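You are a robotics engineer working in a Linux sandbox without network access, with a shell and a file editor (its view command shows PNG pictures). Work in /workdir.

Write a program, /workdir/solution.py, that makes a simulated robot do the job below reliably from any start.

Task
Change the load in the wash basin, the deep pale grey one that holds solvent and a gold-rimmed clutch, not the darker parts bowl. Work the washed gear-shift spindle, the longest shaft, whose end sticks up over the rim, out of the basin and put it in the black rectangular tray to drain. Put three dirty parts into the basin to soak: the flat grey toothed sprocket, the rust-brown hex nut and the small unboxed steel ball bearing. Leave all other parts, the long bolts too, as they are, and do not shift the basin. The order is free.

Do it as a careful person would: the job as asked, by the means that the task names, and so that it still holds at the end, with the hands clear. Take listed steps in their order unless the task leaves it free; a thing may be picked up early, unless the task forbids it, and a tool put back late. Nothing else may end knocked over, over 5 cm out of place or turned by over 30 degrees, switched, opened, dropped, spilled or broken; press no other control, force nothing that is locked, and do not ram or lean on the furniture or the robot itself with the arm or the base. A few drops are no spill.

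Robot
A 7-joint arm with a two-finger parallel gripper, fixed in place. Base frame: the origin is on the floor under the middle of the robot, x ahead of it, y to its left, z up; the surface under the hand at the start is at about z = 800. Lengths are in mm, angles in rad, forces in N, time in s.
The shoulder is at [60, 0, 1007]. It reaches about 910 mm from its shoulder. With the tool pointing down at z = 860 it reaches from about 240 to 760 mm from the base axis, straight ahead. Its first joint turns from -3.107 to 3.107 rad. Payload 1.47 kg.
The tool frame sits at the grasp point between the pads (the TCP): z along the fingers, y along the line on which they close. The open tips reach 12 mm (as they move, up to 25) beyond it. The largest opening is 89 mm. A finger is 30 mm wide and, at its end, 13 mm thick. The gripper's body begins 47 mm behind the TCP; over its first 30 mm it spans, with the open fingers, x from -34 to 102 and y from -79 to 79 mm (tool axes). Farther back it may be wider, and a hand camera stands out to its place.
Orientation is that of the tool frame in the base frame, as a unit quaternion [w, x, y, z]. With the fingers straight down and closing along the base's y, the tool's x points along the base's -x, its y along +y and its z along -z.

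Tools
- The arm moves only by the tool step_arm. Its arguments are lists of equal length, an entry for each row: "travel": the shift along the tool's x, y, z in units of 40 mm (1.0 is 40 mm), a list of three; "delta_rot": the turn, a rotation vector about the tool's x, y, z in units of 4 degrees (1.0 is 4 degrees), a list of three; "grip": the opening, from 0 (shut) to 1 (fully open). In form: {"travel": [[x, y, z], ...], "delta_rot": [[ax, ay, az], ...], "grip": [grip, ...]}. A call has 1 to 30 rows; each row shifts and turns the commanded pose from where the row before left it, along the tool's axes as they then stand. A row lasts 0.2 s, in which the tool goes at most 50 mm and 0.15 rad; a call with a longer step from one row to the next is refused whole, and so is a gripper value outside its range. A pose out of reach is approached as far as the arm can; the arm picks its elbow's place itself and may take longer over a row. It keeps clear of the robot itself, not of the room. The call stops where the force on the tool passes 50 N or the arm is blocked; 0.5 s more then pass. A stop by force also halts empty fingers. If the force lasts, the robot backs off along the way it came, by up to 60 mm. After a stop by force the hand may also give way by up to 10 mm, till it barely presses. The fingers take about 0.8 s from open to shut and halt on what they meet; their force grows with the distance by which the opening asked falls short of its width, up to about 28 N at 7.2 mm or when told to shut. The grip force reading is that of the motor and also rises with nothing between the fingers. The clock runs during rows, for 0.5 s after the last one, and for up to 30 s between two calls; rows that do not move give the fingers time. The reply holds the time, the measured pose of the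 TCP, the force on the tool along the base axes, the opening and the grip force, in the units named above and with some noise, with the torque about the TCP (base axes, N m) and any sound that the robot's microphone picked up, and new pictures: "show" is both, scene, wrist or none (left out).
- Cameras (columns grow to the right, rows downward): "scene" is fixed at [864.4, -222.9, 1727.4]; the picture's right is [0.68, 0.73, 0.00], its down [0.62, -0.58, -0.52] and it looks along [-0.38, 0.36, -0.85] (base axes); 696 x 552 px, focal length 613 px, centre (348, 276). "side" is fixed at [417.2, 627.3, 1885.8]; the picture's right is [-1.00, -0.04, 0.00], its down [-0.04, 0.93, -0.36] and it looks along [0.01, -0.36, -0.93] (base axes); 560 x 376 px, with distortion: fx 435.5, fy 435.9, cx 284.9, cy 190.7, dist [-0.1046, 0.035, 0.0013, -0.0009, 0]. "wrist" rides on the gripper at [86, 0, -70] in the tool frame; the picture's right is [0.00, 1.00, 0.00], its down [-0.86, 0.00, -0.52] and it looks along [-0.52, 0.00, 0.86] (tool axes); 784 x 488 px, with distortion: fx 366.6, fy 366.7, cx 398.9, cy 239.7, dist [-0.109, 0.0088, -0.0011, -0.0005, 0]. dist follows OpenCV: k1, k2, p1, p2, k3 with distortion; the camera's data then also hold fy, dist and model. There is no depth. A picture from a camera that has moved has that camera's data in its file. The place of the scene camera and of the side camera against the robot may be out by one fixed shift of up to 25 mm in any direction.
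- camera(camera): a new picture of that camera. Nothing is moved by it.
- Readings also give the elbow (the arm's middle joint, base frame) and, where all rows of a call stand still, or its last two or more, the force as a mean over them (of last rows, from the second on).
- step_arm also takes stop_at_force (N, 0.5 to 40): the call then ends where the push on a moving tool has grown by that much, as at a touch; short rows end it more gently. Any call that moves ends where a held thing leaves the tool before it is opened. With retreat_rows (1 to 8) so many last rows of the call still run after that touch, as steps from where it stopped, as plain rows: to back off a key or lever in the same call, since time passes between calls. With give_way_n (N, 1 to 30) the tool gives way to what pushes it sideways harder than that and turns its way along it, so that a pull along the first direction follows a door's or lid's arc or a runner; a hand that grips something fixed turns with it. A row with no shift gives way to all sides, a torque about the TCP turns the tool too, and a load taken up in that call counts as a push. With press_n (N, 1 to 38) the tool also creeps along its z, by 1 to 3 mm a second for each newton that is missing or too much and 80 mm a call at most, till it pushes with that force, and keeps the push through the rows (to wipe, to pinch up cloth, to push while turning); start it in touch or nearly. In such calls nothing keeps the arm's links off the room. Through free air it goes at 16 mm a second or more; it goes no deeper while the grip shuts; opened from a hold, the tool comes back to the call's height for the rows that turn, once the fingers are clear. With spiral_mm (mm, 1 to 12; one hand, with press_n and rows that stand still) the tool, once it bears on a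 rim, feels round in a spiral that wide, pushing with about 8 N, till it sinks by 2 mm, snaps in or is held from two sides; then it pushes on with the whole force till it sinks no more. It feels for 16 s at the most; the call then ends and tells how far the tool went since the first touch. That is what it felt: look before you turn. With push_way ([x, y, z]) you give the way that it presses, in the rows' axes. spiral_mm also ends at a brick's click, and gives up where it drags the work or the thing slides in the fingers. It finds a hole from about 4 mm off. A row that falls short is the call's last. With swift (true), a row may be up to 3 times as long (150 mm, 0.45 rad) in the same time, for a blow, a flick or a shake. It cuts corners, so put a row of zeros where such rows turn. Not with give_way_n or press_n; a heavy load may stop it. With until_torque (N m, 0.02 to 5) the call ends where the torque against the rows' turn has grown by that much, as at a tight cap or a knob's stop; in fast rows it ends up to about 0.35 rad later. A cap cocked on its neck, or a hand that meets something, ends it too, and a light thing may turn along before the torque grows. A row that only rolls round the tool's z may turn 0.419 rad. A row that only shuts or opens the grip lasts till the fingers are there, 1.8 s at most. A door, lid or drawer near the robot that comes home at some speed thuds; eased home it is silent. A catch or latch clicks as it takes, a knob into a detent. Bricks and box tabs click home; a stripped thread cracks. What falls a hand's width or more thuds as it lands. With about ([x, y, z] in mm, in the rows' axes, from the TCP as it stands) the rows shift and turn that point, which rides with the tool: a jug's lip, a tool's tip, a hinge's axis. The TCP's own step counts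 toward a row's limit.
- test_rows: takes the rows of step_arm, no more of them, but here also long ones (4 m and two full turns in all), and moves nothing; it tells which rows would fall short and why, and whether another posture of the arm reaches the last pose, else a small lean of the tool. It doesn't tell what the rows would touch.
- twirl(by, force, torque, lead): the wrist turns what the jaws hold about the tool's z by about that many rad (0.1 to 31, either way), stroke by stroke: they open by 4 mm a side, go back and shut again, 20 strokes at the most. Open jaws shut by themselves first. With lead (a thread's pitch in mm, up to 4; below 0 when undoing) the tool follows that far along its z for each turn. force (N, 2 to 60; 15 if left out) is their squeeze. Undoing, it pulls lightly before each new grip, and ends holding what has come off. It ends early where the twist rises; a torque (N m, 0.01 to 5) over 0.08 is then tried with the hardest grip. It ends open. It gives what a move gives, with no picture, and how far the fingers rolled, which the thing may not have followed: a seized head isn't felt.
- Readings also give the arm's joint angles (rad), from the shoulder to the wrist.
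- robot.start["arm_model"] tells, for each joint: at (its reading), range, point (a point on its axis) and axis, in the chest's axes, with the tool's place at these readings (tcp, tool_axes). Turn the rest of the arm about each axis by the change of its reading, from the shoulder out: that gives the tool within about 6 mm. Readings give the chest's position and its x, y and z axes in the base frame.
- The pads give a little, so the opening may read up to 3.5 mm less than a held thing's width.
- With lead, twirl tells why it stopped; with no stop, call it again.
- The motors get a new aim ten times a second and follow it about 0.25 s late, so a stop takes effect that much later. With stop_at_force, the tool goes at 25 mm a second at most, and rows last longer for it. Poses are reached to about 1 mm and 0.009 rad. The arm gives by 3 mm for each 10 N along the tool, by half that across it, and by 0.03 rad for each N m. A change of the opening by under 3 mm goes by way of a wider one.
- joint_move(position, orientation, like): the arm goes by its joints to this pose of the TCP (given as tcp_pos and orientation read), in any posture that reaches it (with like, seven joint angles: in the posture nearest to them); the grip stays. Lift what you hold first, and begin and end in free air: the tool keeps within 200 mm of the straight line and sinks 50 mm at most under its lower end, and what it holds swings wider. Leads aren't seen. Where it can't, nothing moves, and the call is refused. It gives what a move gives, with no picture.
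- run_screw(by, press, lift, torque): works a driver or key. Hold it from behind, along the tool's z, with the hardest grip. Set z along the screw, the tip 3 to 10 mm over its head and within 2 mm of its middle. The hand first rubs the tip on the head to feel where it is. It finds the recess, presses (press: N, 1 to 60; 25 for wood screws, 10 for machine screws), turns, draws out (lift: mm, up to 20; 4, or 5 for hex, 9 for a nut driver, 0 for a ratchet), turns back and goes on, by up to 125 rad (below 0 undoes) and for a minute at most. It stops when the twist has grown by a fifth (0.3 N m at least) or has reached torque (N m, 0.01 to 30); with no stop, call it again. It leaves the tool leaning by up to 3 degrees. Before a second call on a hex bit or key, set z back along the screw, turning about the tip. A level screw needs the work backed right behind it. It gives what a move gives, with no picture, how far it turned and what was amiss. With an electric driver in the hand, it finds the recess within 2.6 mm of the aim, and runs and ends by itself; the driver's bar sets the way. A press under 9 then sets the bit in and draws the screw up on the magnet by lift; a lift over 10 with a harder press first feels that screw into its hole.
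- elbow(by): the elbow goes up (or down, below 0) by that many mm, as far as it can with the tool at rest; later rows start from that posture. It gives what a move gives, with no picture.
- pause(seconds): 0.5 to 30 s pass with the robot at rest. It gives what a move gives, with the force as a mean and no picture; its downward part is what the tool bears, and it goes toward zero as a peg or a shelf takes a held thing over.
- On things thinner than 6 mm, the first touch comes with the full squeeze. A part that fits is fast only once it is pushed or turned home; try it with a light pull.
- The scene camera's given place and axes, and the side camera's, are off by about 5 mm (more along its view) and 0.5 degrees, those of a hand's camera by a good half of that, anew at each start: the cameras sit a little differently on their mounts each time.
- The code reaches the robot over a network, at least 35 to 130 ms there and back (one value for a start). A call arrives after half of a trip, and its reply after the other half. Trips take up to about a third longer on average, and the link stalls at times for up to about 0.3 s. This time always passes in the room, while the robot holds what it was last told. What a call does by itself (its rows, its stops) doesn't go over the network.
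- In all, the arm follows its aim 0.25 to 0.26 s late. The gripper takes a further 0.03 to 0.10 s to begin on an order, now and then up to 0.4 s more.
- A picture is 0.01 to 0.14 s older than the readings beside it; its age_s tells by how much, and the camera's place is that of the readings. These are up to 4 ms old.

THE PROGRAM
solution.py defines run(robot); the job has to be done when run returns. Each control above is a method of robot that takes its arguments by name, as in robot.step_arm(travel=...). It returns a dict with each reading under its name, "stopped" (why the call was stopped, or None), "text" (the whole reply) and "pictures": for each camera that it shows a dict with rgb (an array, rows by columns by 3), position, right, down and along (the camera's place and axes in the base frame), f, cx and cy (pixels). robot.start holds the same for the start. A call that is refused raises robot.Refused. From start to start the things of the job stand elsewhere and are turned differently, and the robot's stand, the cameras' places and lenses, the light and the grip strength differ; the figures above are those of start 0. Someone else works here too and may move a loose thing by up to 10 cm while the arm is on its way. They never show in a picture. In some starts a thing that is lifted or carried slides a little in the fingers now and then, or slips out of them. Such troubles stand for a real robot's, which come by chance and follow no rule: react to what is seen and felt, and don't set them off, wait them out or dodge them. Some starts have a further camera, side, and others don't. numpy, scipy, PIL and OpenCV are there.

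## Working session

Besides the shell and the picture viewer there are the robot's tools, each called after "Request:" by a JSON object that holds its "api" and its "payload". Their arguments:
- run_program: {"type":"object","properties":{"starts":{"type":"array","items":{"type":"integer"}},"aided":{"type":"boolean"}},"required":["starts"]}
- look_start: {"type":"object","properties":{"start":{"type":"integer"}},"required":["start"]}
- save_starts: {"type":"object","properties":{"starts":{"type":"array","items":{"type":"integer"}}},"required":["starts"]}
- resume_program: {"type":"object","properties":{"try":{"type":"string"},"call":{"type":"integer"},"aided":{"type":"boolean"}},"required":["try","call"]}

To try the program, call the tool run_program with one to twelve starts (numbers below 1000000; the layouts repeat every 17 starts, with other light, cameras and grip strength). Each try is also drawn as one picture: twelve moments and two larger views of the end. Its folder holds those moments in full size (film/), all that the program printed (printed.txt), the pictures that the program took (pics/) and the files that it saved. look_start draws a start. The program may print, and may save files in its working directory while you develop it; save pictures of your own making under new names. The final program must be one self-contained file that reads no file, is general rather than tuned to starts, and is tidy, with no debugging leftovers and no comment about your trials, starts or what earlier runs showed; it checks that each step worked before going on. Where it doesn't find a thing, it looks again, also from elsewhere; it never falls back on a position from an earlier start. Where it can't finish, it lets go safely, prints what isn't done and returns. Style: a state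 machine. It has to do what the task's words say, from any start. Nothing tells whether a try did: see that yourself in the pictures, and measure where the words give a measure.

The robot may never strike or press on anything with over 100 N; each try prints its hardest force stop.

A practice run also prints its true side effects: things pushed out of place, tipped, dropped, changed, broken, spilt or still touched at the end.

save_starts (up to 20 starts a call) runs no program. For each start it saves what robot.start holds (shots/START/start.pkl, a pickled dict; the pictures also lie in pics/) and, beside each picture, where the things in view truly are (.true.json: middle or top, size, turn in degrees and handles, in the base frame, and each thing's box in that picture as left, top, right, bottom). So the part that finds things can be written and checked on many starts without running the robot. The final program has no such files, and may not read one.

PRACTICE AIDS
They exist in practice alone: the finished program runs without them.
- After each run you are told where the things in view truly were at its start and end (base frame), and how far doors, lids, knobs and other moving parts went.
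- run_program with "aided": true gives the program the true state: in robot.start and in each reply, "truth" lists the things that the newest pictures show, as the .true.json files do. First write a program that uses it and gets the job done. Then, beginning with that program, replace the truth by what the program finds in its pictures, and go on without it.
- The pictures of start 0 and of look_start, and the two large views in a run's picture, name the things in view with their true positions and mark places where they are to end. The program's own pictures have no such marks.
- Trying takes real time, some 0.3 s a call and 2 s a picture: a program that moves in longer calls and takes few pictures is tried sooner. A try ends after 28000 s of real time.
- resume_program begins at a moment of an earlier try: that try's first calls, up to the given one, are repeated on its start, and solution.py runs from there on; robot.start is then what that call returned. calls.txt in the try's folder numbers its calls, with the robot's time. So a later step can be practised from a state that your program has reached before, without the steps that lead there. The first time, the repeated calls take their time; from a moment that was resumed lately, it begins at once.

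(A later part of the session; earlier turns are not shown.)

```bash
cd /workdir; sed -n 1,420p solution.py
```

```text
"""Change the load of the wash basin: spindle out into the tray, three dirty parts in.

Lengths are in mm and angles in degrees unless a name says otherwise; places are in the base frame.
"""
import contextlib
import copy
import functools
import itertools
from collections import Counter
from dataclasses import dataclass
from enum import Enum, auto

import cv2
import numpy as np
from scipy import ndimage
from scipy.spatial.transform import Rotation

UP = np.array([0.0, 0.0, 1.0])
BENCH = 800.0


# ---------------------------------------------------------------- geometry

def unit(v):
    return v / np.maximum(np.sqrt(dot(v, v)), 1e-9)[..., None]


def dot(a, b):
    return np.einsum("...i,...i->...", a, b)


def level_distance(a, b):
    return np.linalg.norm(np.subtract(a, b)[..., :2], axis=-1)


def short_of(limit, value):
    return np.maximum(limit - value, 0)


def heading(degrees):
    """The level unit vector of a compass direction."""
    a = np.radians(degrees)
    return np.stack([np.cos(a), np.sin(a), np.zeros_like(a)], -1)


def turned(rotation_vectors):
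    return Rotation.from_rotvec(rotation_vectors, degrees=True).as_matrix()


def placed(points, origin, axes):
    """Points of a body in the base frame, for one pose or for many."""
    return origin[..., None, :] + points @ np.swapaxes(axes, -1, -2)


def turn_between(axes, later):
    """The rotation vector that leads from one set of axes to another, about the first set."""
    return Rotation.from_matrix(axes.T @ later).as_rotvec(degrees=True)


def between(start, goal, count):
    """Evenly spaced poses after start, up to goal."""
    (place, axes), turn = start, turn_between(start[1], goal[1])
    shares = np.arange(1, count + 1) / count
    return [(place + share * (goal[0] - place), axes @ turned(share * turn)) for share in shares]


def segment(a, b, step):
    return np.linspace(a, b, int(np.linalg.norm(np.subtract(b, a)) / step) + 2)


def straight(a, b, step):
    """Points and tangents of a straight edge."""
    points = segment(a, b, step)
    return points, np.broadcast_to(unit(points[-1] - points[0]), points.shape)


def circle(radius, height=0.0, count=60):
    """Points and tangents of a level circle round the origin."""
    angles = np.arange(count) * 360 / count
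    return radius * heading(angles) + height * UP, heading(angles + 90)


def joined(*outlines):
    return tuple(np.vstack(part) for part in zip(*outlines))


def minimise(cost, guess, spread, rounds=14, count=120):
    """Cross-entropy search. cost takes a row for each candidate; gives the best row and its cost."""
    random = np.random.default_rng(0)
    best = mean = np.array(guess, float)
    cover = np.diag(np.square(np.array(spread, float)))
    for _ in range(rounds):
        tried = random.multivariate_normal(mean, cover, count, method="eigh")
        tried[0] = best
        costs = cost(tried)
        elite = tried[np.argsort(costs)[:count // 7]]
        best, mean = elite[0], elite.mean(0)
        cover = 0.75 * np.cov(elite.T) + 0.25 * cover
    return best, float(costs.min())


def explore(cost, low, high, count=3000, keep=3):
    """Searches a whole box: the best few of many random candidates are refined."""
    tried = np.random.default_rng(0).uniform(low, high, (count, len(low)))
    costs = np.concatenate([cost(rows) for rows in np.array_split(tried, count // 250)])
    spread = np.subtract(high, low) / 14
    return min((minimise(cost, tried[k], spread) for k in np.argsort(costs)[:keep]), key=lambda fit: fit[1])


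# ---------------------------------------------------------------- pictures

def edge_field(rgb, thin):
    """Edge directions as doubled-angle vectors, of nearly unit length on any clear edge."""
    light = np.sqrt(rgb.mean(2) + 10)
    smooth = cv2.GaussianBlur(np.dstack([light, (rgb[..., 0] - rgb[..., 2]) / light]), (0, 0), 0.8)
    gx, gy = cv2.Sobel(smooth, cv2.CV_32F, 1, 0) / 8, cv2.Sobel(smooth, cv2.CV_32F, 0, 1) / 8
    stronger = np.argmax(gx * gx + gy * gy, 2)[..., None]
    gx, gy = (np.take_along_axis(g, stronger, 2)[..., 0] for g in (gx, gy))
    size = np.hypot(gx, gy) + 1e-6
    weight = size ** 2 / (size ** 2 + 0.15 ** 2)
    if thin:
        v, u = np.indices(size.shape, np.float32)
        ahead, behind = (cv2.remap(size, u + k * gx / size, v + k * gy / size, cv2.INTER_LINEAR)
                         for k in (1, -1))
        weight *= np.clip(1 + 4 * (size - np.maximum(ahead, behind)) / size, 0, 1)
    return np.dstack([gx * gx - gy * gy, 2 * gx * gy]) * (weight / size ** 2)[..., None]


def patches(mask, least):
    """The connected parts of a mask that have more than so many cells."""
    labels, _ = ndimage.label(mask)
    return mask & (np.bincount(labels.ravel())[labels] > least)


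class View:
    """A picture with its camera. offset corrects the camera's place, along its own axes."""

    def __init__(self, picture, offset=np.zeros(3)):
        self.picture = np.asarray(picture["rgb"])
        self.axes = np.array([picture["right"], picture["down"], picture["along"]], float)
        self.eye = np.array(picture["position"], float) + offset @ self.axes
        self.lens = np.array([[picture["f"], 0, picture["cx"]],
                              [0, picture.get("fy", picture["f"]), picture["cy"]], [0, 0, 1.0]])
        self.dist = np.array(picture.get("dist", np.zeros(5)), float)
        self.clear = np.ones(self.picture.shape[:2], np.float32)

    @property
    def rgb(self):
        return self.picture.astype(np.float32)

    @property
    def grey(self):
        return cv2.transform(self.rgb, np.full((1, 3), 1 / 3))

    def pixels(self, points):
        local = np.subtract(points, self.eye, dtype=np.float32) @ self.axes.T.astype(np.float32)
        depth = np.maximum(local[..., 2], 1)
        x, y = np.clip(local[..., 0] / depth, -1.7, 1.7), np.clip(local[..., 1] / depth, -1.7, 1.7)
        k1, k2, p1, p2, k3 = self.dist.tolist()
        r = x * x + y * y
        gain = np.maximum(1 + r * (k1 + r * (k2 + r * k3)), 0.7)
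        u = x * gain + 2 * p1 * x * y + p2 * (r + 2 * x * x)
        v = y * gain + 2 * p2 * x * y + p1 * (r + 2 * y * y)
        (fx, _, cx), (_, fy, cy) = self.lens[:2].tolist()
        return np.stack([fx * u + cx, fy * v + cy], -1)

    def rays(self, pixels):
        flat = cv2.undistortPoints(np.array(pixels, float).reshape(-1, 1, 2), self.lens, self.dist)
        return unit(np.insert(flat[:, 0], 2, 1, axis=1) @ self.axes)

    def read(self, layer, points):
        """A layer of the picture at points in space (an array of rows of them); 0 outside it."""
        return cv2.remap(layer, self.pixels(points), None, cv2.INTER_LINEAR)

    def without(self, *bodies):
        """This view, disregarding what convex bodies with the given corners cover."""
        view = copy.copy(self)
        view.clear = self.clear.copy()
        for corners in bodies:
            hull = cv2.convexHull(self.pixels(corners).round().astype(np.int32))
            cv2.fillConvexPoly(view.clear, hull, 0)
            cv2.polylines(view.clear, [hull], True, 0, 9)
        return view

    def change_since(self, earlier):
        """For each pixel, whether it differs from what an earlier view from the same pose showed."""
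        points = self.rays(np.dstack(np.indices(self.clear.shape)[::-1])).reshape(self.picture.shape)
        points *= (BENCH + 30 - self.eye[2]) / np.minimum(points[..., 2:], -0.1)
        points += self.eye
        seen = cv2.erode(self.clear * earlier.read(earlier.clear, points), np.ones((11, 11)), borderValue=0) > 0.99
        drift, _ = cv2.phaseCorrelate(*((grey - cv2.GaussianBlur(grey, (0, 0), 2)) * seen
                                        for grey in (self.grey, earlier.read(earlier.grey, points))))
        pixels = earlier.pixels(points) + np.clip(np.float32(drift), -6, 6)
        now, then = (np.log(cv2.GaussianBlur(rgb, (0, 0), 1) + 15)
                     for rgb in (self.rgb, cv2.remap(earlier.rgb, pixels, None, cv2.INTER_LINEAR)))
        shade = np.clip(128 + 100 * (now - then), 0, 255).astype(np.uint8)
        now -= (cv2.medianBlur(shade, 121) - 128.0) / 100
        near = np.ones((3, 3))
        differs = np.maximum(now - cv2.dilate(then, near), cv2.erode(then, near) - now).max(2) > 0.13
        return patches(ndimage.binary_closing(differs & seen, iterations=2), 40)

    def where_changed(self, earlier):
        """This view, disregarding all that looks as it did in an earlier view from the same pose."""
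        view = self.without()
        view.clear *= ndimage.binary_fill_holes(ndimage.binary_dilation(self.change_since(earlier), iterations=6))
        return view

    def support(self, points, tangents, blur):
        """For each point of an outline, how well an edge of the picture runs along it (-1 to 1)."""
        here = self.pixels(points)
        a, b = np.moveaxis(unit(self.pixels(points + tangents) - here), -1, 0)
        field = cv2.remap(blurred_edges(self, blur), here, None, cv2.INTER_LINEAR)
        return np.clip(field[..., 0] * (b * b - a * a) - 2 * field[..., 1] * a * b, -1, 1)


@functools.lru_cache(maxsize=8)
def blurred_edges(view, blur):
    field = edge_field(view.rgb, thin=True) * view.clear[..., None]
    return cv2.GaussianBlur(field, (0, 0), blur) * (0.8 + 0.9 * blur)


class Chart:
    """A square, level grid of places round a centre, to look at pictures from straight above."""

    def __init__(self, centre, half, step):
        self.step = step
        ticks = np.arange(-round(half / step), round(half / step) + 1) * step
        x, y = np.meshgrid(ticks, ticks)
        self.places = (np.stack([x, y, np.zeros_like(x)], -1) + centre).astype(np.float32)

    def at(self, layer, points, outside=0.0):
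        """A layer of the chart under points (an array of rows of them)."""
        cells = ((points - self.places[0, 0])[..., :2] / self.step).astype(np.float32)
        return cv2.remap(layer.astype(np.float32), cells, None, cv2.INTER_LINEAR, borderValue=outside)

    def peaks(self, score, apart, count):
        """The places and values of the highest local peaks of a layer."""
        rows, columns = np.nonzero(score == ndimage.maximum_filter(score, int(apart / self.step)))
        order = np.argsort(-score[rows, columns])[:count]
        return [(self.places[r, c].astype(float), score[r, c]) for r, c in zip(rows[order], columns[order])]

    def edges(self, view):
        field = edge_field(view.read(view.rgb, self.places), thin=False)
        return field * cv2.erode(view.read(view.clear, self.places), np.ones((5, 5)))[..., None]

    def match(self, field, outline, blur):
        """How well an edge field follows a level outline centred on each place."""
        points, tangents = outline
        reach = int((np.abs(points[:, :2]).max() + 3 * blur) / self.step) + 2
        columns, rows = (points[:, :2] / self.step + reach).round().astype(int).T
        a, b = tangents[:, 0], tangents[:, 1]
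        score = 0
        for channel, weights in enumerate((b * b - a * a, -2 * a * b)):
            kernel = np.zeros((2 * reach + 1,) * 2, np.float32)
            np.add.at(kernel, (rows, columns), weights / len(points))
            kernel = cv2.GaussianBlur(kernel, (0, 0), blur / self.step)
            score += cv2.filter2D(field[..., channel], -1, kernel, borderType=cv2.BORDER_CONSTANT)
        return score


def fit_outline(views, outline, guess, spread, blurs=(2.5, 1.0)):
    """Fits the parameters of outline(parameters, view) to the edges of the views."""
    for blur in blurs:
        def cost(rows):
            return -np.mean([view.support(*outline(rows, view), blur).mean(-1) for view in views], 0)
        guess, misfit = minimise(cost, guess, spread)
        spread = np.multiply(spread, 0.35)
    return guess, -misfit


# ---------------------------------------------------------------- the hand's shape

FULL_OPENING = 89.0
CAMERA_MOUNT = np.array([86.0, 0.0, -70.0])
MIRROR = np.array([1, -1, 1])
# Outward from the pad, and back from the tip.
FINGER_SECTION = [(0, 0), (0, 8), (0, 17), (0, 27), (0, 37), (0, 47), (9, 57), (18, 66),
                  (12, 0), (12, 8), (13, 17), (15, 27), (16, 37), (27, 41), (38, 41), (39, 50), (39, 59)]
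OPEN_FINGER_PROFILE = np.array([(15, 52.9, -18), (15, 51.2, 9.3), (15, 44.4, 9.3),
                                (-15, 44.6, 10.6), (-15, 44.5, -22)])


def tip_reach(opening):
    """How far the finger tips stand beyond the TCP; they swing on 55 mm links."""
    return np.sqrt(55 ** 2 - (opening / 2 - 9) ** 2) - 30


def box_shell(xs, ys, zs, step=12):
    ticks = [np.linspace(a, b, int(np.ceil((b - a) / step)) + 1) for a, b in (xs, ys, zs)]
    grid = np.stack(np.meshgrid(*ticks, indexing="ij"), -1)
    outside = np.ones(grid.shape[:3], bool)
    outside[1:-1, 1:-1, 1:-1] = False
    return grid[outside]


def finger_shape(opening):
    """Points on the finger at +y, in the tool frame."""
    return np.array([(x, opening / 2 + y, tip_reach(opening) - back)
                     for y, back in FINGER_SECTION for x in (-15, -5, 5, 15)])


def hand_shape(opening):
    """Points on the whole hand, in the tool frame."""
    side = np.vstack([finger_shape(opening), box_shell((-7, 7), (62, 79), (-62, -42)),
                      box_shell((-7, 7), (72, 86), (-88, -60))])
    body = box_shell((-23, 23), (-53, 53), (-150, -47), 14)
    body[:, 0] *= 1 + (-47 - body[:, 2]) / 160
    return np.vstack([side, side * MIRROR, body, box_shell((-57, -33), (-15, 15), (-122, -80), 15),
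                      box_shell((74, 112), (-16, 16), (-100, -64), 16)])


def tool_axes(compass, lean, roll=0.0):
    """The tool leaning from straight down towards a compass direction, the camera on that side."""
    angles = np.stack(np.broadcast_arrays(compass, -lean, -roll), -1)
    return Rotation.from_euler("ZYZ", angles, degrees=True).as_matrix() * [1, -1, -1]


def camera_offset(shots):
    """How far the hand camera sits from its given place, from the open fingers' silhouettes."""
    mount = np.mean([(picture["position"] - place) @ axes for picture, place, axes in shots], 0)
    pose = {name: np.mean([picture[name] @ axes for picture, _, axes in shots], 0)
            for name in ("right", "down", "along")}
    view = View(dict(shots[0][0], position=mount, rgb=np.mean([s[0]["rgb"] for s in shots], 0), **pose))
    light = cv2.GaussianBlur(np.log(view.grey + 8), (0, 0), 1)
    corners = OPEN_FINGER_PROFILE
    points = np.vstack([np.linspace(a, b, 12)[1:-1] for a, b in zip(corners, corners[1:])])
    tangents = np.repeat(unit(np.diff(corners, axis=0)), 10, 0)
    points, tangents = joined((points, tangents), (points * MIRROR, -tangents * MIRROR))
    offset = np.zeros(3)
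    for gap, spread in ((16, 4), (6, 2), (2, 0.7)):
        def cost(rows):
            shifted = points - (rows @ view.axes)[:, None]
            here = view.pixels(shifted)
            out = gap * unit(view.pixels(shifted + tangents) - here)[..., ::-1] * np.float32([-1, 1])
            inside, outside = (cv2.remap(light, here + side, None, cv2.INTER_LINEAR,
                                         borderMode=cv2.BORDER_REPLICATE) for side in (-out, out))
            return np.tanh(inside - outside).mean(-1)
        offset, misfit = minimise(cost, offset, [spread] * 3)
    return offset if misfit < -0.3 else np.zeros(3)


def wrist_view(picture, place, axes, opening, offset):
    fingers = [placed(finger_shape(opening) * side, place, axes) for side in (1, MIRROR)]
    return View(picture, offset).without(*fingers)


# ---------------------------------------------------------------- the things: shapes and finders

def cylinder_gap(points, centre, axis, radius, half_length):
    """Signed distance from points to a solid cylinder."""
    offset = points - centre
    along = offset @ axis
    out = np.sqrt(np.maximum(dot(offset, offset) - along ** 2, 0)) - radius
    over = np.abs(along) - half_length
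    return np.hypot(np.maximum(out, 0), np.maximum(over, 0)) + np.minimum(np.maximum(out, over), 0)


def wall_gap(out, height, foot, top, rim_width):
    """Distance to a flaring wall with a rolled rim, in its cross-section (outward, upward)."""
    dx, dz = np.subtract(top, foot)
    share = np.clip(((out - foot[0]) * dx + (height - foot[1]) * dz) / (dx * dx + dz * dz), 0, 1)
    wall = np.hypot(out - foot[0] - share * dx, height - foot[1] - share * dz) - 2
    rim = np.hypot(out - np.clip(out, top[0] + 3, top[0] + rim_width - 5), height - top[1]) - 5
    return np.minimum(wall, rim)


@dataclass
class Basin:
    """The wash basin; origin is the middle of its foot."""
    origin: np.ndarray
    RIM, HEIGHT, FLOOR_RADIUS, FLOOR = 121.0, 92.0, 89.0, 4.0
    OUTLINE = joined(circle(121.2, 90.8), circle(107.8, 92.5), circle(94.5, 14))

    def radius_of(self, points):
        return level_distance(points, self.origin)

    def encloses(self, point):
        return self.radius_of(point) < self.FLOOR_RADIUS + 2

    def gap(self, points):
        radius, height = self.radius_of(points), points[..., 2] - self.origin[2]
        return np.minimum(wall_gap(radius, height, (91, 2), (111, 87), 11),
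                          np.maximum(height - self.FLOOR, radius - self.FLOOR_RADIUS))

    def refit(self, views):
        points, tangents = self.OUTLINE
        shift, score = fit_outline(
            views, lambda rows, _: (points + self.origin + np.insert(rows, 2, 0, 1)[:, None], tangents),
            [0, 0], [4, 4])
        return Basin(self.origin + np.append(shift, 0)), score

    def shown_by(self, view):
        points, tangents = self.OUTLINE
        return view.support(points[None] + self.origin, tangents, 2.5).mean() > 0.1


def basin_candidates(views):
    """Round vessels of the basin's size, the palest first."""
    chart = Chart(np.array([550, 0, BENCH + Basin.HEIGHT]), 750, 2.5)
    found = []
    for view in views:
        for place, score in chart.peaks(chart.match(chart.edges(view), circle(Basin.RIM, 0, 200), 2), 150, 2):
            basin = Basin(place - Basin.HEIGHT * UP)
            wall = view.read(view.grey, basin.origin + circle(102, 70)[0][None])
            found.append((score * np.mean(wall) / np.mean(view.grey), basin))
    found.sort(key=lambda item: -item[0])
    distinct = []
    for _, basin in found:
        if all(other.radius_of(basin.origin) > 100 for other in distinct):
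            distinct.append(basin)
    return distinct


@dataclass
class Clutch:
    """The clutch in the basin; centre is the middle of its gold rim."""
    centre: np.ndarray
    axis: np.ndarray

    def gap(self, points):
```

Request:
{"api": "run_program", "payload": {"starts": [200,201,202,203,204,205,206,207,208,209,210,211]}}

```text
start 200: the program ran to its end; ended at 415 s after 192 calls; force stops 0; side effects: none; picture: runs/030_start200/film.png
truly, at the start (base frame, mm): gear-shift spindle middle [842.0, 155.0, 847.0], turned 50.0 degrees; drain tray middle [492.0, 300.0, 833.0], turned 180.0 degrees; front sprocket middle [451.0, 254.0, 812.0], turned -178.0 degrees; wash basin middle [804.0, 156.0, 846.0], turned 90.0 degrees; rusty nut middle [444.0, 170.0, 814.0], turned -178.0 degrees; worn ball bearing middle [237.0, 86.0, 804.0], turned 113.0 degrees; clutch cover middle [510.0, -252.0, 842.0], turned 90.0 degrees; sprocket cover middle [468.0, 1.0, 825.0], turned 90.0 degrees; flat screwdriver middle [225.0, -200.0, 815.0], turned 92.0 degrees; oil-filter rotor cover middle [695.0, -307.0, 875.0], turned 93.0 degrees; kick-start lever middle [647.0, 1.0, 815.0], turned 90.0 degrees; oil pump middle [708.0, -229.0, 822.0], turned 40.0 degrees
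truly, at the end (base frame, mm): gear-shift spindle middle [525.0, 331.0, 817.0], turned 113.0 degrees; drain tray middle [493.0, 301.0, 833.0], turned 180.0 degrees; front sprocket middle [780.0, 117.0, 809.0], turned -113.0 degrees; wash basin middle [804.0, 156.0, 846.0], turned 90.0 degrees; rusty nut middle [738.0, 131.0, 810.0], turned -78.0 degrees; worn ball bearing middle [855.0, 176.0, 808.0], turned 82.0 degrees; sprocket cover middle [468.0, 1.0, 825.0], turned 90.0 degrees; clutch cover middle [510.0, -252.0, 842.0], turned 90.0 degrees; long flange bolt middle [502.0, 247.0, 818.0], turned -51.0 degrees; kick-start lever boss middle [634.0, 114.0, 811.0], turned to -0.0 degrees (shut 0.0, open -95.0); kick-start lever middle [647.0, 1.0, 815.0], turned 90.0 degrees; flat screwdriver middle [225.0, -200.0, 815.0], turned 92.0 degrees
truly, parts that move: worn ball bearing inner race turns from 0 (shut) to 360 (open) degrees: 0 at the start, 0 to 0 on the way, 0 at the end; kick-start lever boss turns from 0 (shut) to -95 (open) degrees: -0 at the start, -0 to -0 on the way, -0 at the end; caliper slider slides from 0 (shut) to 150 (open) mm: -0 at the start, -0 to -0 on the way, -0 at the end; degreaser bottle trigger turns from 0 (shut) to 20 (open) degrees: -0 at the start, -0 to -0 on the way, -0 at the end; bearing box lid turns from 0 (shut) to 150 (open) degrees: -0 at the start, -0 to -0 on the way, -0 at the end; bearing box lid turns from 0 (shut) to 150 (open) degrees: -0 at the start, -0 to -0 on the way, -0 at the end; bearing box lid turns from 0 (shut) to 150 (open) degrees: -0 at the start, -0 to -0 on the way, -0 at the end

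start 201: the program ran to its end; ended at 423 s after 192 calls; force stops 0; side effects: none; picture: runs/030_start201/film.png
truly, at the start (base frame, mm): gear-shift spindle middle [842.0, 155.0, 847.0], turned 50.0 degrees; drain tray middle [492.0, 300.0, 833.0], turned 180.0 degrees; front sprocket middle [451.0, 253.0, 812.0], turned -178.0 degrees; wash basin middle [804.0, 155.0, 846.0], turned 90.0 degrees; rusty nut middle [445.0, 169.0, 814.0], turned -178.0 degrees; worn ball bearing middle [234.0, 74.0, 804.0], turned 27.0 degrees; rubber mallet middle [260.0, 320.0, 829.0], turned 94.0 degrees; long flange bolt middle [433.0, 411.0, 812.0], turned -92.0 degrees; long flange bolt middle [417.0, 334.0, 811.0], turned -110.0 degrees; caliper slider middle [361.0, 520.0, 803.0], slid to -0.0 (shut 0.0, open 150.0); vernier caliper middle [370.0, 599.0, 803.0], turned 90.0 degrees; long flange bolt middle [562.0, 347.0, 820.0], turned -156.0 degrees; long flange bolt middle [502.0, 246.0, 816.0], turned -51.0 degrees; tester contact finger middle [431.0, 760.0, 973.0], turned to 110.0 degrees (shut 0.0, open 110.0)
truly, at the end (base frame, mm): gear-shift spindle middle [527.0, 329.0, 817.0], turned 114.0 degrees; drain tray middle [493.0, 300.0, 833.0], turned 180.0 degrees; front sprocket middle [779.0, 117.0, 809.0], turned -110.0 degrees; wash basin middle [804.0, 155.0, 846.0], turned 90.0 degrees; rusty nut middle [729.0, 143.0, 810.0], turned 100.0 degrees; worn ball bearing middle [855.0, 177.0, 812.0], turned 2.0 degrees; sprocket cover middle [468.0, 0.0, 825.0], turned 90.0 degrees; clutch cover middle [510.0, -252.0, 842.0], turned 90.0 degrees; long flange bolt middle [502.0, 246.0, 818.0], turned -51.0 degrees; kick-start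 lever boss middle [634.0, 114.0, 811.0], turned to 0.0 degrees (shut 0.0, open -95.0); kick-start lever middle [647.0, 1.0, 815.0], turned 90.0 degrees; flat screwdriver middle [225.0, -200.0, 815.0], turned 92.0 degrees
truly, parts that move: caliper slider slides from 0 (shut) to 150 (open) mm: -0 at the start, -0 to -0 on the way, -0 at the end; tester contact finger turns from 0 (shut) to 110 (open) degrees: 110 at the start, 110 to 110 on the way, 110 at the end; worn ball bearing inner race turns from 0 (shut) to 360 (open) degrees: 0 at the start, 0 to 1.7 on the way, 1.7 at the end; kick-start lever boss turns from 0 (shut) to -95 (open) degrees: -0 at the start, -0 to -0 on the way, 0 at the end; degreaser bottle trigger turns from 0 (shut) to 20 (open) degrees: -0 at the start, -0 to -0 on the way, -0 at the end; bearing box lid turns from 0 (shut) to 150 (open) degrees: -0 at the start, -0 to -0 on the way, -0 at the end; bearing box lid turns from 0 (shut) to 150 (open) degrees: -0 at the start, -0 to -0 on the way, -0 at the end; bearing box lid turns from 0 (shut) to 150 (open) degrees: -0 at the start, -0 to -0 on the way, -0 at the end

start 202: the program ran to its end; ended at 498 s after 232 calls; force stops 0; side effects: none; picture: runs/030_start202/film.png
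truly, at the start (base frame, mm): gear-shift spindle middle [842.0, 205.0, 847.0], turned 50.0 degrees; drain tray middle [492.0, 350.0, 833.0], turned 180.0 degrees; front sprocket middle [451.0, 304.0, 812.0], turned -178.0 degrees; wash basin middle [804.0, 206.0, 846.0], turned 90.0 degrees; rusty nut middle [444.0, 220.0, 814.0], turned -178.0 degrees; worn ball bearing middle [248.0, 118.0, 804.0], turned -17.0 degrees; long flange bolt middle [417.0, 384.0, 811.0], turned -110.0 degrees; rubber mallet middle [260.0, 370.0, 829.0], turned 94.0 degrees; long flange bolt middle [433.0, 461.0, 812.0], turned -92.0 degrees; long flange bolt middle [502.0, 296.0, 816.0], turned -51.0 degrees; long flange bolt middle [562.0, 397.0, 820.0], turned -156.0 degrees; caliper slider middle [361.0, 571.0, 803.0], slid to -0.0 (shut 0.0, open 150.0); vernier caliper middle [370.0, 649.0, 803.0], turned 90.0 degrees; worn ball bearing inner race middle [248.0, 118.0, 804.0], turned to 0.0 degrees (shut 0.0, open 360.0); tester contact finger middle [431.0, 810.0, 973.0], turned to 110.0 degrees (shut 0.0, open 110.0); bearing box lid middle [690.0, 507.0, 821.0], turned to -0.0 degrees (shut 0.0, open 150.0)
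truly, at the end (base frame, mm): gear-shift spindle middle [525.0, 381.0, 817.0], turned 115.0 degrees; drain tray middle [493.0, 351.0, 833.0], turned 180.0 degrees; front sprocket middle [780.0, 166.0, 809.0], turned -103.0 degrees; wash basin middle [804.0, 206.0, 846.0], turned 90.0 degrees; rusty nut middle [869.0, 234.0, 810.0], turned -172.0 degrees; worn ball bearing middle [736.0, 185.0, 808.0], turned -41.0 degrees; sprocket cover middle [468.0, 51.0, 825.0], turned 90.0 degrees; clutch cover middle [510.0, -202.0, 842.0], turned 90.0 degrees; flat screwdriver middle [225.0, -150.0, 815.0], turned 92.0 degrees; kick-start lever middle [647.0, 51.0, 815.0], turned 90.0 degrees; kick-start lever boss middle [634.0, 164.0, 811.0], turned to -0.0 degrees (shut 0.0, open -95.0); long flange bolt middle [502.0, 297.0, 818.0], turned -51.0 degrees
truly, parts that move: caliper slider slides from 0 (shut) to 150 (open) mm: -0 at the start, -0 to -0 on the way, -0 at the end; worn ball bearing inner race turns from 0 (shut) to 360 (open) degrees: 0 at the start, 0 to 0 on the way, 0 at the end; tester contact finger turns from 0 (shut) to 110 (open) degrees: 110 at the start, 110 to 110 on the way, 110 at the end; bearing box lid turns from 0 (shut) to 150 (open) degrees: -0 at the start, -0 to -0 on the way, -0 at the end; kick-start lever boss turns from 0 (shut) to -95 (open) degrees: -0 at the start, -0 to -0 on the way, -0 at the end; degreaser bottle trigger turns from 0 (shut) to 20 (open) degrees: -0 at the start, -0 to -0 on the way, -0 at the end; bearing box lid turns from 0 (shut) to 150 (open) degrees: -0 at the start, -0 to -0 on the way, -0 at the end; bearing box lid turns from 0 (shut) to 150 (open) degrees: -0 at the start, -0 to -0 on the way, -0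 at the end

start 203: the program ran to its end; ended at 487 s after 219 calls; force stops 0; side effects: none; picture: runs/030_start203/film.png
truly, at the start (base frame, mm): gear-shift spindle middle [842.0, 205.0, 847.0], turned 50.0 degrees; drain tray middle [492.0, 350.0, 833.0], turned 180.0 degrees; front sprocket middle [451.0, 304.0, 812.0], turned -178.0 degrees; wash basin middle [804.0, 206.0, 846.0], turned 90.0 degrees; rusty nut middle [444.0, 220.0, 814.0], turned -178.0 degrees; worn ball bearing middle [235.0, 76.0, 804.0], turned -41.0 degrees; sprocket cover middle [468.0, 51.0, 825.0], turned 90.0 degrees; kick-start lever boss middle [634.0, 164.0, 811.0], turned to -0.0 degrees (shut 0.0, open -95.0); long flange bolt middle [502.0, 296.0, 816.0], turned -51.0 degrees; kick-start lever middle [647.0, 51.0, 815.0], turned 90.0 degrees; worn ball bearing inner race middle [235.0, 76.0, 804.0], turned to 0.0 degrees (shut 0.0, open 360.0); clutch cover middle [510.0, -202.0, 842.0], turned 90.0 degrees
truly, at the end (base frame, mm): gear-shift spindle middle [527.0, 381.0, 817.0], turned 115.0 degrees; drain tray middle [493.0, 351.0, 833.0], turned 180.0 degrees; front sprocket middle [776.0, 168.0, 809.0], turned -100.0 degrees; wash basin middle [804.0, 206.0, 846.0], turned 90.0 degrees; rusty nut middle [821.0, 178.0, 810.0], turned 4.0 degrees; worn ball bearing middle [841.0, 229.0, 808.0], turned -66.0 degrees; sprocket cover middle [468.0, 51.0, 825.0], turned 90.0 degrees; clutch cover middle [510.0, -202.0, 842.0], turned 90.0 degrees; flat screwdriver middle [225.0, -150.0, 815.0], turned 92.0 degrees; kick-start lever middle [647.0, 51.0, 815.0], turned 90.0 degrees; kick-start lever boss middle [634.0, 164.0, 811.0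], turned to -0.0 degrees (shut 0.0, open -95.0); long flange bolt middle [502.0, 297.0, 818.0], turned -51.0 degrees
truly, parts that move: kick-start lever boss turns from 0 (shut) to -95 (open) degrees: -0 at the start, -0 to -0 on the way, -0 at the end; worn ball bearing inner race turns from 0 (shut) to 360 (open) degrees: 0 at the start, 0 to 0 on the way, 0 at the end; degreaser bottle trigger turns from 0 (shut) to 20 (open) degrees: -0 at the start, -0 to -0 on the way, -0 at the end; caliper slider slides from 0 (shut) to 150 (open) mm: -0 at the start, -0 to -0 on the way, -0 at the end; bearing box lid turns from 0 (shut) to 150 (open) degrees: -0 at the start, -0 to -0 on the way, -0 at the end; bearing box lid turns from 0 (shut) to 150 (open) degrees: -0 at the start, -0 to -0 on the way, -0 at the end; bearing box lid turns from 0 (shut) to 150 (open) degrees: -0 at the start, -0 to -0 on the way, -0 at the end

start 204: the program ran to its end; ended at 428 s after 192 calls; force stops 0; side effects: none; picture: runs/030_start204/film.png
truly, at the start (base frame, mm): gear-shift spindle middle [842.0, 205.0, 847.0], turned 50.0 degrees; drain tray middle [492.0, 350.0, 833.0], turned 180.0 degrees; front sprocket middle [451.0, 304.0, 812.0], turned -178.0 degrees; wash basin middle [804.0, 206.0, 846.0], turned 90.0 degrees; rusty nut middle [444.0, 220.0, 814.0], turned -178.0 degrees; worn ball bearing middle [252.0, 98.0, 804.0], turned -90.0 degrees; sprocket cover middle [468.0, 51.0, 825.0], turned 90.0 degrees; clutch cover middle [510.0, -202.0, 842.0], turned 90.0 degrees; worn ball bearing inner race middle [252.0, 98.0, 804.0], turned to 0.0 degrees (shut 0.0, open 360.0); flat screwdriver middle [225.0, -150.0, 815.0],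 turned 92.0 degrees; kick-start lever middle [647.0, 51.0, 815.0], turned 90.0 degrees; kick-start lever boss middle [634.0, 164.0, 811.0], turned to -0.0 degrees (shut 0.0, open -95.0); long flange bolt middle [502.0, 296.0, 816.0], turned -51.0 degrees
truly, at the end (base frame, mm): gear-shift spindle middle [524.0, 381.0, 817.0], turned 113.0 degrees; drain tray middle [493.0, 351.0, 833.0], turned 180.0 degrees; front sprocket middle [778.0, 167.0, 809.0], turned -117.0 degrees; wash basin middle [804.0, 205.0, 846.0], turned 90.0 degrees; rusty nut middle [727.0, 195.0, 810.0], turned 133.0 degrees; worn ball bearing middle [852.0, 228.0, 808.0], turned -107.0 degrees; sprocket cover middle [468.0, 51.0, 825.0], turned 90.0 degrees; clutch cover middle [510.0, -202.0, 842.0], turned 90.0 degrees; flat screwdriver middle [225.0, -150.0, 815.0], turned 92.0 degrees; kick-start lever middle [647.0, 51.0, 815.0], turned 90.0 degrees; kick-start lever boss middle [634.0, 164.0, 811.0], turned to -0.0 degrees (shut 0.0, open -95.0); long flange bolt middle [502.0, 297.0, 818.0], turned -51.0 degrees
truly, parts that move: worn ball bearing inner race turns from 0 (shut) to 360 (open) degrees: 0 at the start, 0 to 0 on the way, 0 at the end; kick-start lever boss turns from 0 (shut) to -95 (open) degrees: -0 at the start, -0 to -0 on the way, -0 at the end; degreaser bottle trigger turns from 0 (shut) to 20 (open) degrees: -0 at the start, -0 to -0 on the way, -0 at the end; caliper slider slides from 0 (shut) to 150 (open) mm: -0 at the start, -0 to -0 on the way, -0 at the end; bearing box lid turns from 0 (shut) to 150 (open) degrees: -0 at the start, -0 to -0 on the way, -0 at the end; bearing box lid turns from 0 (shut) to 150 (open) degrees: -0 at the start, -0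 to -0 on the way, -0 at the end; bearing box lid turns from 0 (shut) to 150 (open) degrees: -0 at the start, -0 to -0 on the way, -0 at the end

start 205: the program ran to its end; ended at 420 s after 192 calls; force stops 0; side effects: none; picture: runs/030_start205/film.png
truly, at the start (base frame, mm): gear-shift spindle middle [842.0, 155.0, 847.0], turned 50.0 degrees; drain tray middle [492.0, 300.0, 833.0], turned 180.0 degrees; front sprocket middle [451.0, 253.0, 812.0], turned -178.0 degrees; wash basin middle [804.0, 155.0, 846.0], turned 90.0 degrees; rusty nut middle [445.0, 169.0, 814.0], turned -178.0 degrees; worn ball bearing middle [316.0, 21.0, 804.0], turned -146.0 degrees; rubber mallet middle [260.0, 320.0, 829.0], turned 94.0 degrees; long flange bolt middle [417.0, 334.0, 811.0], turned -110.0 degrees; long flange bolt middle [433.0, 411.0, 812.0], turned -92.0 degrees; caliper slider middle [361.0, 520.0, 803.0], slid to -0.0 (shut 0.0, open 150.0); long flange bolt middle [502.0, 246.0, 816.0], turned -51.0 degrees; long flange bolt middle [562.0, 347.0, 820.0], turned -156.0 degrees; vernier caliper middle [370.0, 599.0, 803.0], turned 90.0 degrees
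truly, at the end (base frame, mm): gear-shift spindle middle [522.0, 334.0, 817.0], turned 112.0 degrees; drain tray middle [493.0, 300.0, 833.0], turned 180.0 degrees; front sprocket middle [780.0, 112.0, 809.0], turned -113.0 degrees; wash basin middle [804.0, 155.0, 846.0], turned 90.0 degrees; rusty nut middle [728.0, 140.0, 810.0], turned 97.0 degrees; worn ball bearing middle [854.0, 176.0, 812.0], turned -152.0 degrees; sprocket cover middle [468.0, 0.0, 825.0], turned 90.0 degrees; clutch cover middle [510.0, -252.0, 842.0], turned 90.0 degrees; long flange bolt middle [503.0, 247.0, 818.0], turned -51.0 degrees; kick-start lever boss middle [634.0, 114.0, 811.0], turned to -0.0 degrees (shut 0.0, open -95.0); kick-start lever middle [647.0, 1.0, 815.0], turned 90.0 degrees; flat screwdriver middle [225.0, -200.0, 815.0], turned 92.0 degrees
truly, parts that move: caliper slider slides from 0 (shut) to 150 (open) mm: -0 at the start, -0 to -0 on the way, -0 at the end; worn ball bearing inner race turns from 0 (shut) to 360 (open) degrees: 0 at the start, 0 to 0 on the way, 0 at the end; kick-start lever boss turns from 0 (shut) to -95 (open) degrees: -0 at the start, -0 to -0 on the way, -0 at the end; bearing box lid turns from 0 (shut) to 150 (open) degrees: -0 at the start, -0 to -0 on the way, -0 at the end; degreaser bottle trigger turns from 0 (shut) to 20 (open) degrees: -0 at the start, -0 to -0 on the way, -0 at the end; bearing box lid turns from 0 (shut) to 150 (open) degrees: -0 at the start, -0 to -0 on the way, -0 at the end; bearing box lid turns from 0 (shut) to 150 (open) degrees: -0 at the start, -0 to -0 on the way, -0 at the end

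start 206: the program ran to its end; ended at 431 s after 193 calls; force stops 0; side effects: none; picture: runs/030_start206/film.png
truly, at the start (base frame, mm): gear-shift spindle middle [842.0, 155.0, 847.0], turned 50.0 degrees; drain tray middle [492.0, 300.0, 833.0], turned 180.0 degrees; front sprocket middle [451.0, 254.0, 812.0], turned -178.0 degrees; wash basin middle [804.0, 156.0, 846.0], turned 90.0 degrees; rusty nut middle [444.0, 170.0, 814.0], turned -178.0 degrees; worn ball bearing middle [215.0, 104.0, 804.0], turned -10.0 degrees; long flange bolt middle [417.0, 334.0, 811.0], turned -110.0 degrees; rubber mallet middle [260.0, 320.0, 829.0], turned 94.0 degrees; long flange bolt middle [433.0, 411.0, 812.0], turned -92.0 degrees; long flange bolt middle [502.0, 246.0, 816.0], turned -51.0 degrees; long flange bolt middle [562.0, 347.0, 820.0], turned -156.0 degrees; worn ball bearing inner race middle [215.0, 104.0, 804.0], turned to 0.0 degrees (shut 0.0, open 360.0); caliper slider middle [361.0, 521.0, 803.0], slid to -0.0 (shut 0.0, open 150.0)
truly, at the end (base frame, mm): gear-shift spindle middle [523.0, 331.0, 817.0], turned 115.0 degrees; drain tray middle [493.0, 301.0, 833.0], turned 180.0 degrees; front sprocket middle [776.0, 108.0, 809.0], turned -117.0 degrees; wash basin middle [804.0, 156.0, 846.0], turned 90.0 degrees; rusty nut middle [728.0, 142.0, 810.0], turned 98.0 degrees; worn ball bearing middle [851.0, 175.0, 808.0], turned -49.0 degrees; sprocket cover middle [468.0, 1.0, 825.0], turned 90.0 degrees; clutch cover middle [510.0, -252.0, 842.0], turned 90.0 degrees; long flange bolt middle [502.0, 247.0, 818.0], turned -51.0 degrees; kick-start lever boss middle [634.0, 114.0, 811.0], turned to -0.0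 degrees (shut 0.0, open -95.0); kick-start lever middle [647.0, 1.0, 815.0], turned 90.0 degrees; flat screwdriver middle [225.0, -200.0, 815.0], turned 92.0 degrees
truly, parts that move: worn ball bearing inner race turns from 0 (shut) to 360 (open) degrees: 0 at the start, 0 to 0 on the way, 0 at the end; caliper slider slides from 0 (shut) to 150 (open) mm: -0 at the start, -0 to -0 on the way, -0 at the end; kick-start lever boss turns from 0 (shut) to -95 (open) degrees: -0 at the start, -0 to -0 on the way, -0 at the end; bearing box lid turns from 0 (shut) to 150 (open) degrees: -0 at the start, -0 to -0 on the way, -0 at the end; degreaser bottle trigger turns from 0 (shut) to 20 (open) degrees: -0 at the start, -0 to -0 on the way, -0 at the end; bearing box lid turns from 0 (shut) to 150 (open) degrees: -0 at the start, -0 to -0 on the way, -0 at the end; bearing box lid turns from 0 (shut) to 150 (open) degrees: -0 at the start, -0 to -0 on the way, -0 at the end

start 207: the program ran to its end; ended at 534 s after 239 calls; force stops 0; side effects: none; picture: runs/030_start207/film.png
truly, at the start (base frame, mm): gear-shift spindle middle [842.0, 205.0, 847.0], turned 50.0 degrees; drain tray middle [492.0, 350.0, 833.0], turned 180.0 degrees; front sprocket middle [451.0, 304.0, 812.0], turned -178.0 degrees; wash basin middle [804.0, 206.0, 846.0], turned 90.0 degrees; rusty nut middle [444.0, 220.0, 814.0], turned -178.0 degrees; worn ball bearing middle [221.0, 54.0, 804.0], turned 19.0 degrees; sprocket cover middle [468.0, 51.0, 825.0], turned 90.0 degrees; long flange bolt middle [502.0, 296.0, 816.0], turned -51.0 degrees; kick-start lever boss middle [634.0, 164.0, 811.0], turned to -0.0 degrees (shut 0.0, open -95.0); kick-start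 lever middle [647.0, 51.0, 815.0], turned 90.0 degrees; worn ball bearing inner race middle [221.0, 54.0, 804.0], turned to 0.0 degrees (shut 0.0, open 360.0); clutch cover middle [510.0, -202.0, 842.0], turned 90.0 degrees; clutch bolt middle [755.0, 225.0, 862.0], turned 136.0 degrees; long flange bolt middle [417.0, 384.0, 811.0], turned -110.0 degrees
truly, at the end (base frame, mm): gear-shift spindle middle [527.0, 376.0, 817.0], turned -62.0 degrees; drain tray middle [493.0, 351.0, 833.0], turned 180.0 degrees; front sprocket middle [784.0, 166.0, 809.0], turned -118.0 degrees; wash basin middle [804.0, 206.0, 846.0], turned 90.0 degrees; rusty nut middle [856.0, 230.0, 810.0], turned 82.0 degrees; worn ball bearing middle [738.0, 178.0, 808.0], turned 31.0 degrees; sprocket cover middle [468.0, 51.0, 825.0], turned 90.0 degrees; clutch cover middle [510.0, -202.0, 842.0], turned 90.0 degrees; flat screwdriver middle [225.0, -150.0, 815.0], turned 92.0 degrees; kick-start lever middle [647.0, 51.0, 815.0], turned 90.0 degrees; kick-start lever boss middle [634.0, 164.0, 811.0], turned to -0.0 degrees (shut 0.0, open -95.0); long flange bolt middle [502.0, 297.0, 818.0], turned -51.0 degrees
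truly, parts that move: kick-start lever boss turns from 0 (shut) to -95 (open) degrees: -0 at the start, -0 to -0 on the way, -0 at the end; worn ball bearing inner race turns from 0 (shut) to 360 (open) degrees: 0 at the start, 0 to 0 on the way, 0 at the end; degreaser bottle trigger turns from 0 (shut) to 20 (open) degrees: -0 at the start, -0 to -0 on the way, -0 at the end; caliper slider slides from 0 (shut) to 150 (open) mm: -0 at the start, -0 to -0 on the way, -0 at the end; bearing box lid turns from 0 (shut) to 150 (open) degrees: -0 at the start, -0 to -0 on the way, -0 at the end

start 208: the program ran to its end; ended at 431 s after 193 calls; force stops 0; side effects: none; picture: runs/030_start208/film.png
truly, at the start (base frame, mm): gear-shift spindle middle [842.0, 255.0, 847.0], turned 50.0 degrees; drain tray middle [492.0, 400.0, 833.0], turned 180.0 degrees; front sprocket middle [451.0, 354.0, 812.0], turned -178.0 degrees; wash basin middle [804.0, 256.0, 846.0], turned 90.0 degrees; rusty nut middle [444.0, 270.0, 814.0], turned -178.0 degrees; worn ball bearing middle [319.0, 193.0, 804.0], turned 78.0 degrees; rubber mallet middle [260.0, 420.0, 829.0], turned 94.0 degrees; long flange bolt middle [417.0, 434.0, 811.0], turned -110.0 degrees; worn ball bearing inner race middle [319.0, 193.0, 804.0], turned to 0.0 degrees (shut 0.0, open 360.0); long flange bolt middle [433.0, 511.0, 812.0], turned -92.0 degrees; caliper slider middle [360.0, 621.0, 803.0], slid to -0.0 (shut 0.0, open 150.0); long flange bolt middle [502.0, 346.0, 816.0], turned -51.0 degrees
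truly, at the end (base frame, mm): gear-shift spindle middle [524.0, 432.0, 817.0], turned 114.0 degrees; drain tray middle [493.0, 401.0, 833.0], turned 180.0 degrees; front sprocket middle [774.0, 210.0, 808.0], turned -114.0 degrees; wash basin middle [804.0, 256.0, 846.0], turned 90.0 degrees; rusty nut middle [728.0, 243.0, 810.0], turned 106.0 degrees; worn ball bearing middle [856.0, 278.0, 808.0], turned 19.0 degrees; sprocket cover middle [468.0, 101.0, 825.0], turned 90.0 degrees; clutch cover middle [510.0, -152.0, 842.0], turned 90.0 degrees; flat screwdriver middle [225.0, -100.0, 815.0], turned 92.0 degrees; kick-start lever middle [646.0, 101.0, 815.0], turned 90.0 degrees; oil-filter rotor cover middle [695.0, -207.0, 875.0], turned 93.0 degrees; kick-start lever boss middle [634.0, 214.0, 811.0], turned to 0.0 degrees (shut 0.0, open -95.0)
truly, parts that move: worn ball bearing inner race turns from 0 (shut) to 360 (open) degrees: 0 at the start, -1.4 to 0 on the way, -1.4 at the end; caliper slider slides from 0 (shut) to 150 (open) mm: -0 at the start, -0 to -0 on the way, -0 at the end; kick-start lever boss turns from 0 (shut) to -95 (open) degrees: -0 at the start, -0 to -0 on the way, 0 at the end; degreaser bottle trigger turns from 0 (shut) to 20 (open) degrees: -0 at the start, -0 to -0 on the way, -0 at the end; bearing box lid turns from 0 (shut) to 150 (open) degrees: -0 at the start, -0 to -0 on the way, -0 at the end; bearing box lid turns from 0 (shut) to 150 (open) degrees: -0 at the start, -0 to -0 on the way, -0 at the end; bearing box lid turns from 0 (shut) to 150 (open) degrees: -0 at the start, -0 to -0 on the way, -0 at the end

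start 209: the program ran to its end; ended at 426 s after 192 calls; force stops 0; side effects: none; picture: runs/030_start209/film.png
truly, at the start (base frame, mm): gear-shift spindle middle [842.0, 155.0, 847.0], turned 50.0 degrees; drain tray middle [492.0, 300.0, 833.0], turned 180.0 degrees; front sprocket middle [451.0, 253.0, 812.0], turned -178.0 degrees; wash basin middle [804.0, 155.0, 846.0], turned 90.0 degrees; rusty nut middle [445.0, 169.0, 814.0], turned -178.0 degrees; worn ball bearing middle [309.0, 49.0, 804.0], turned 173.0 degrees; rubber mallet middle [260.0, 320.0, 829.0], turned 94.0 degrees; long flange bolt middle [417.0, 334.0, 811.0], turned -110.0 degrees; long flange bolt middle [433.0, 411.0, 812.0], turned -92.0 degrees; long flange bolt middle [502.0, 246.0, 816.0], turned -51.0 degrees; long flange bolt middle [562.0, 347.0, 820.0], turned -156.0 degrees; caliper slider middle [361.0, 520.0, 803.0], slid to -0.0 (shut 0.0, open 150.0)
truly, at the end (base frame, mm): gear-shift spindle middle [526.0, 330.0, 817.0], turned 115.0 degrees; drain tray middle [493.0, 300.0, 833.0], turned 180.0 degrees; front sprocket middle [779.0, 117.0, 809.0], turned -153.0 degrees; wash basin middle [804.0, 155.0, 846.0], turned 90.0 degrees; rusty nut middle [730.0, 143.0, 810.0], turned 84.0 degrees; worn ball bearing middle [855.0, 176.0, 812.0], turned 156.0 degrees; sprocket cover middle [468.0, 0.0, 825.0], turned 90.0 degrees; clutch cover middle [510.0, -252.0, 842.0], turned 90.0 degrees; long flange bolt middle [503.0, 247.0, 818.0], turned -51.0 degrees; kick-start lever boss middle [634.0, 114.0, 811.0], turned to -0.0 degrees (shut 0.0, open -95.0); kick-start lever middle [647.0, 1.0, 815.0], turned 90.0 degrees; flat screwdriver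 middle [225.0, -200.0, 815.0], turned 92.0 degrees
truly, parts that move: caliper slider slides from 0 (shut) to 150 (open) mm: -0 at the start, -0 to -0 on the way, -0 at the end; worn ball bearing inner race turns from 0 (shut) to 360 (open) degrees: 0 at the start, 0 to 0 on the way, 0 at the end; kick-start lever boss turns from 0 (shut) to -95 (open) degrees: -0 at the start, -0 to -0 on the way, -0 at the end; degreaser bottle trigger turns from 0 (shut) to 20 (open) degrees: -0 at the start, -0 to -0 on the way, -0 at the end; bearing box lid turns from 0 (shut) to 150 (open) degrees: -0 at the start, -0 to -0 on the way, -0 at the end; bearing box lid turns from 0 (shut) to 150 (open) degrees: -0 at the start, -0 to -0 on the way, -0 at the end; bearing box lid turns from 0 (shut) to 150 (open) degrees: -0 at the start, -0 to -0 on the way, -0 at the end

start 210: the program ran to its end; ended at 415 s after 192 calls; force stops 0; side effects: none; picture: runs/030_start210/film.png
truly, at the start (base frame, mm): gear-shift spindle middle [842.0, 205.0, 847.0], turned 50.0 degrees; drain tray middle [492.0, 350.0, 833.0], turned 180.0 degrees; front sprocket middle [451.0, 304.0, 812.0], turned -178.0 degrees; wash basin middle [804.0, 206.0, 846.0], turned 90.0 degrees; rusty nut middle [444.0, 220.0, 814.0], turned -178.0 degrees; worn ball bearing middle [222.0, 114.0, 804.0], turned 93.0 degrees; sprocket cover middle [468.0, 51.0, 825.0], turned 90.0 degrees; worn ball bearing inner race middle [222.0, 114.0, 804.0], turned to 0.0 degrees (shut 0.0, open 360.0); long flange bolt middle [502.0, 296.0, 816.0], turned -51.0 degrees; clutch cover middle [510.0, -202.0, 842.0], turned 90.0 degrees; kick-start lever boss middle [634.0, 164.0,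 811.0], turned to -0.0 degrees (shut 0.0, open -95.0); long flange bolt middle [417.0, 384.0, 811.0], turned -110.0 degrees; kick-start lever middle [647.0, 51.0, 815.0], turned 90.0 degrees
truly, at the end (base frame, mm): gear-shift spindle middle [524.0, 377.0, 817.0], turned 116.0 degrees; drain tray middle [493.0, 351.0, 833.0], turned 180.0 degrees; front sprocket middle [774.0, 163.0, 809.0], turned -100.0 degrees; wash basin middle [804.0, 206.0, 846.0], turned 90.0 degrees; rusty nut middle [730.0, 195.0, 810.0], turned 92.0 degrees; worn ball bearing middle [856.0, 230.0, 813.0], turned 65.0 degrees; sprocket cover middle [468.0, 51.0, 825.0], turned 90.0 degrees; clutch cover middle [510.0, -202.0, 842.0], turned 90.0 degrees; flat screwdriver middle [225.0, -150.0, 815.0], turned 92.0 degrees; kick-start lever middle [647.0, 51.0, 815.0], turned 90.0 degrees; kick-start lever boss middle [634.0, 164.0, 811.0], turned to -0.0 degrees (shut 0.0, open -95.0); long flange bolt middle [502.0, 297.0, 818.0], turned -51.0 degrees
truly, parts that move: worn ball bearing inner race turns from 0 (shut) to 360 (open) degrees: 0 at the start, 0 to 0 on the way, 0 at the end; kick-start lever boss turns from 0 (shut) to -95 (open) degrees: -0 at the start, -0 to -0 on the way, -0 at the end; degreaser bottle trigger turns from 0 (shut) to 20 (open) degrees: -0 at the start, -0 to -0 on the way, -0 at the end; caliper slider slides from 0 (shut) to 150 (open) mm: -0 at the start, -0 to -0 on the way, -0 at the end; bearing box lid turns from 0 (shut) to 150 (open) degrees: -0 at the start, -0 to -0 on the way, -0 at the end; bearing box lid turns from 0 (shut) to 150 (open) degrees: -0 at the start, -0 to -0 on the way, -0 at the end; bearing box lid turns from 0 (shut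) to 150 (open) degrees: -0 at the start, -0 to -0 on the way, -0 at the end

start 211: the program ran to its end; ended at 418 s after 192 calls; force stops 0; side effects: none; picture: runs/030_start211/film.png
truly, at the start (base frame, mm): gear-shift spindle middle [842.0, 205.0, 847.0], turned 50.0 degrees; drain tray middle [492.0, 350.0, 833.0], turned 180.0 degrees; front sprocket middle [451.0, 304.0, 812.0], turned -178.0 degrees; wash basin middle [804.0, 206.0, 846.0], turned 90.0 degrees; rusty nut middle [444.0, 220.0, 814.0], turned -178.0 degrees; worn ball bearing middle [241.0, 122.0, 804.0], turned 28.0 degrees; rubber mallet middle [260.0, 370.0, 829.0], turned 94.0 degrees; long flange bolt middle [417.0, 384.0, 811.0], turned -110.0 degrees
truly, at the end (base frame, mm): gear-shift spindle middle [527.0, 381.0, 817.0], turned 113.0 degrees; drain tray middle [493.0, 351.0, 833.0], turned 180.0 degrees; front sprocket middle [774.0, 159.0, 808.0], turned -110.0 degrees; wash basin middle [804.0, 206.0, 846.0], turned 90.0 degrees; rusty nut middle [728.0, 195.0, 810.0], turned 128.0 degrees; worn ball bearing middle [855.0, 229.0, 813.0], turned -17.0 degrees; sprocket cover middle [468.0, 51.0, 825.0], turned 90.0 degrees; clutch cover middle [510.0, -202.0, 842.0], turned 90.0 degrees; flat screwdriver middle [225.0, -150.0, 815.0], turned 92.0 degrees; kick-start lever middle [647.0, 51.0, 815.0], turned 90.0 degrees; kick-start lever boss middle [634.0, 164.0, 811.0], turned to 0.0 degrees (shut 0.0, open -95.0); long flange bolt middle [502.0, 297.0, 818.0], turned -51.0 degrees
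truly, parts that move: worn ball bearing inner race turns from 0 (shut) to 360 (open) degrees: 0 at the start, -0.2 to 0 on the way, -0.2 at the end; kick-start lever boss turns from 0 (shut) to -95 (open) degrees: -0 at the start, -0 to -0 on the way, 0 at the end; bearing box lid turns from 0 (shut) to 150 (open) degrees: -0 at the start, -0 to -0 on the way, -0 at the end; degreaser bottle trigger turns from 0 (shut) to 20 (open) degrees: -0 at the start, -0 to -0 on the way, -0 at the end; caliper slider slides from 0 (shut) to 150 (open) mm: -0 at the start, -0 to -0 on the way, -0 at the end; bearing box lid turns from 0 (shut) to 150 (open) degrees: -0 at the start, -0 to -0 on the way, -0 at the end; bearing box lid turns from 0 (shut) to 150 (open) degrees: -0 at the start, -0 to -0 on the way, -0 at the end
```

```bash
cd /workdir; cp solution.py dev/final_030.py; for d in runs/030_start2*; do echo "== $d"; cat $d/printed.txt; grep -il "thud" $d/calls.txt; done
```

```text
== runs/030_start200
== runs/030_start201
== runs/030_start202
== runs/030_start203
== runs/030_start204
== runs/030_start205
== runs/030_start206
== runs/030_start207
== runs/030_start208
== runs/030_start209
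== runs/030_start210
== runs/030_start211
```

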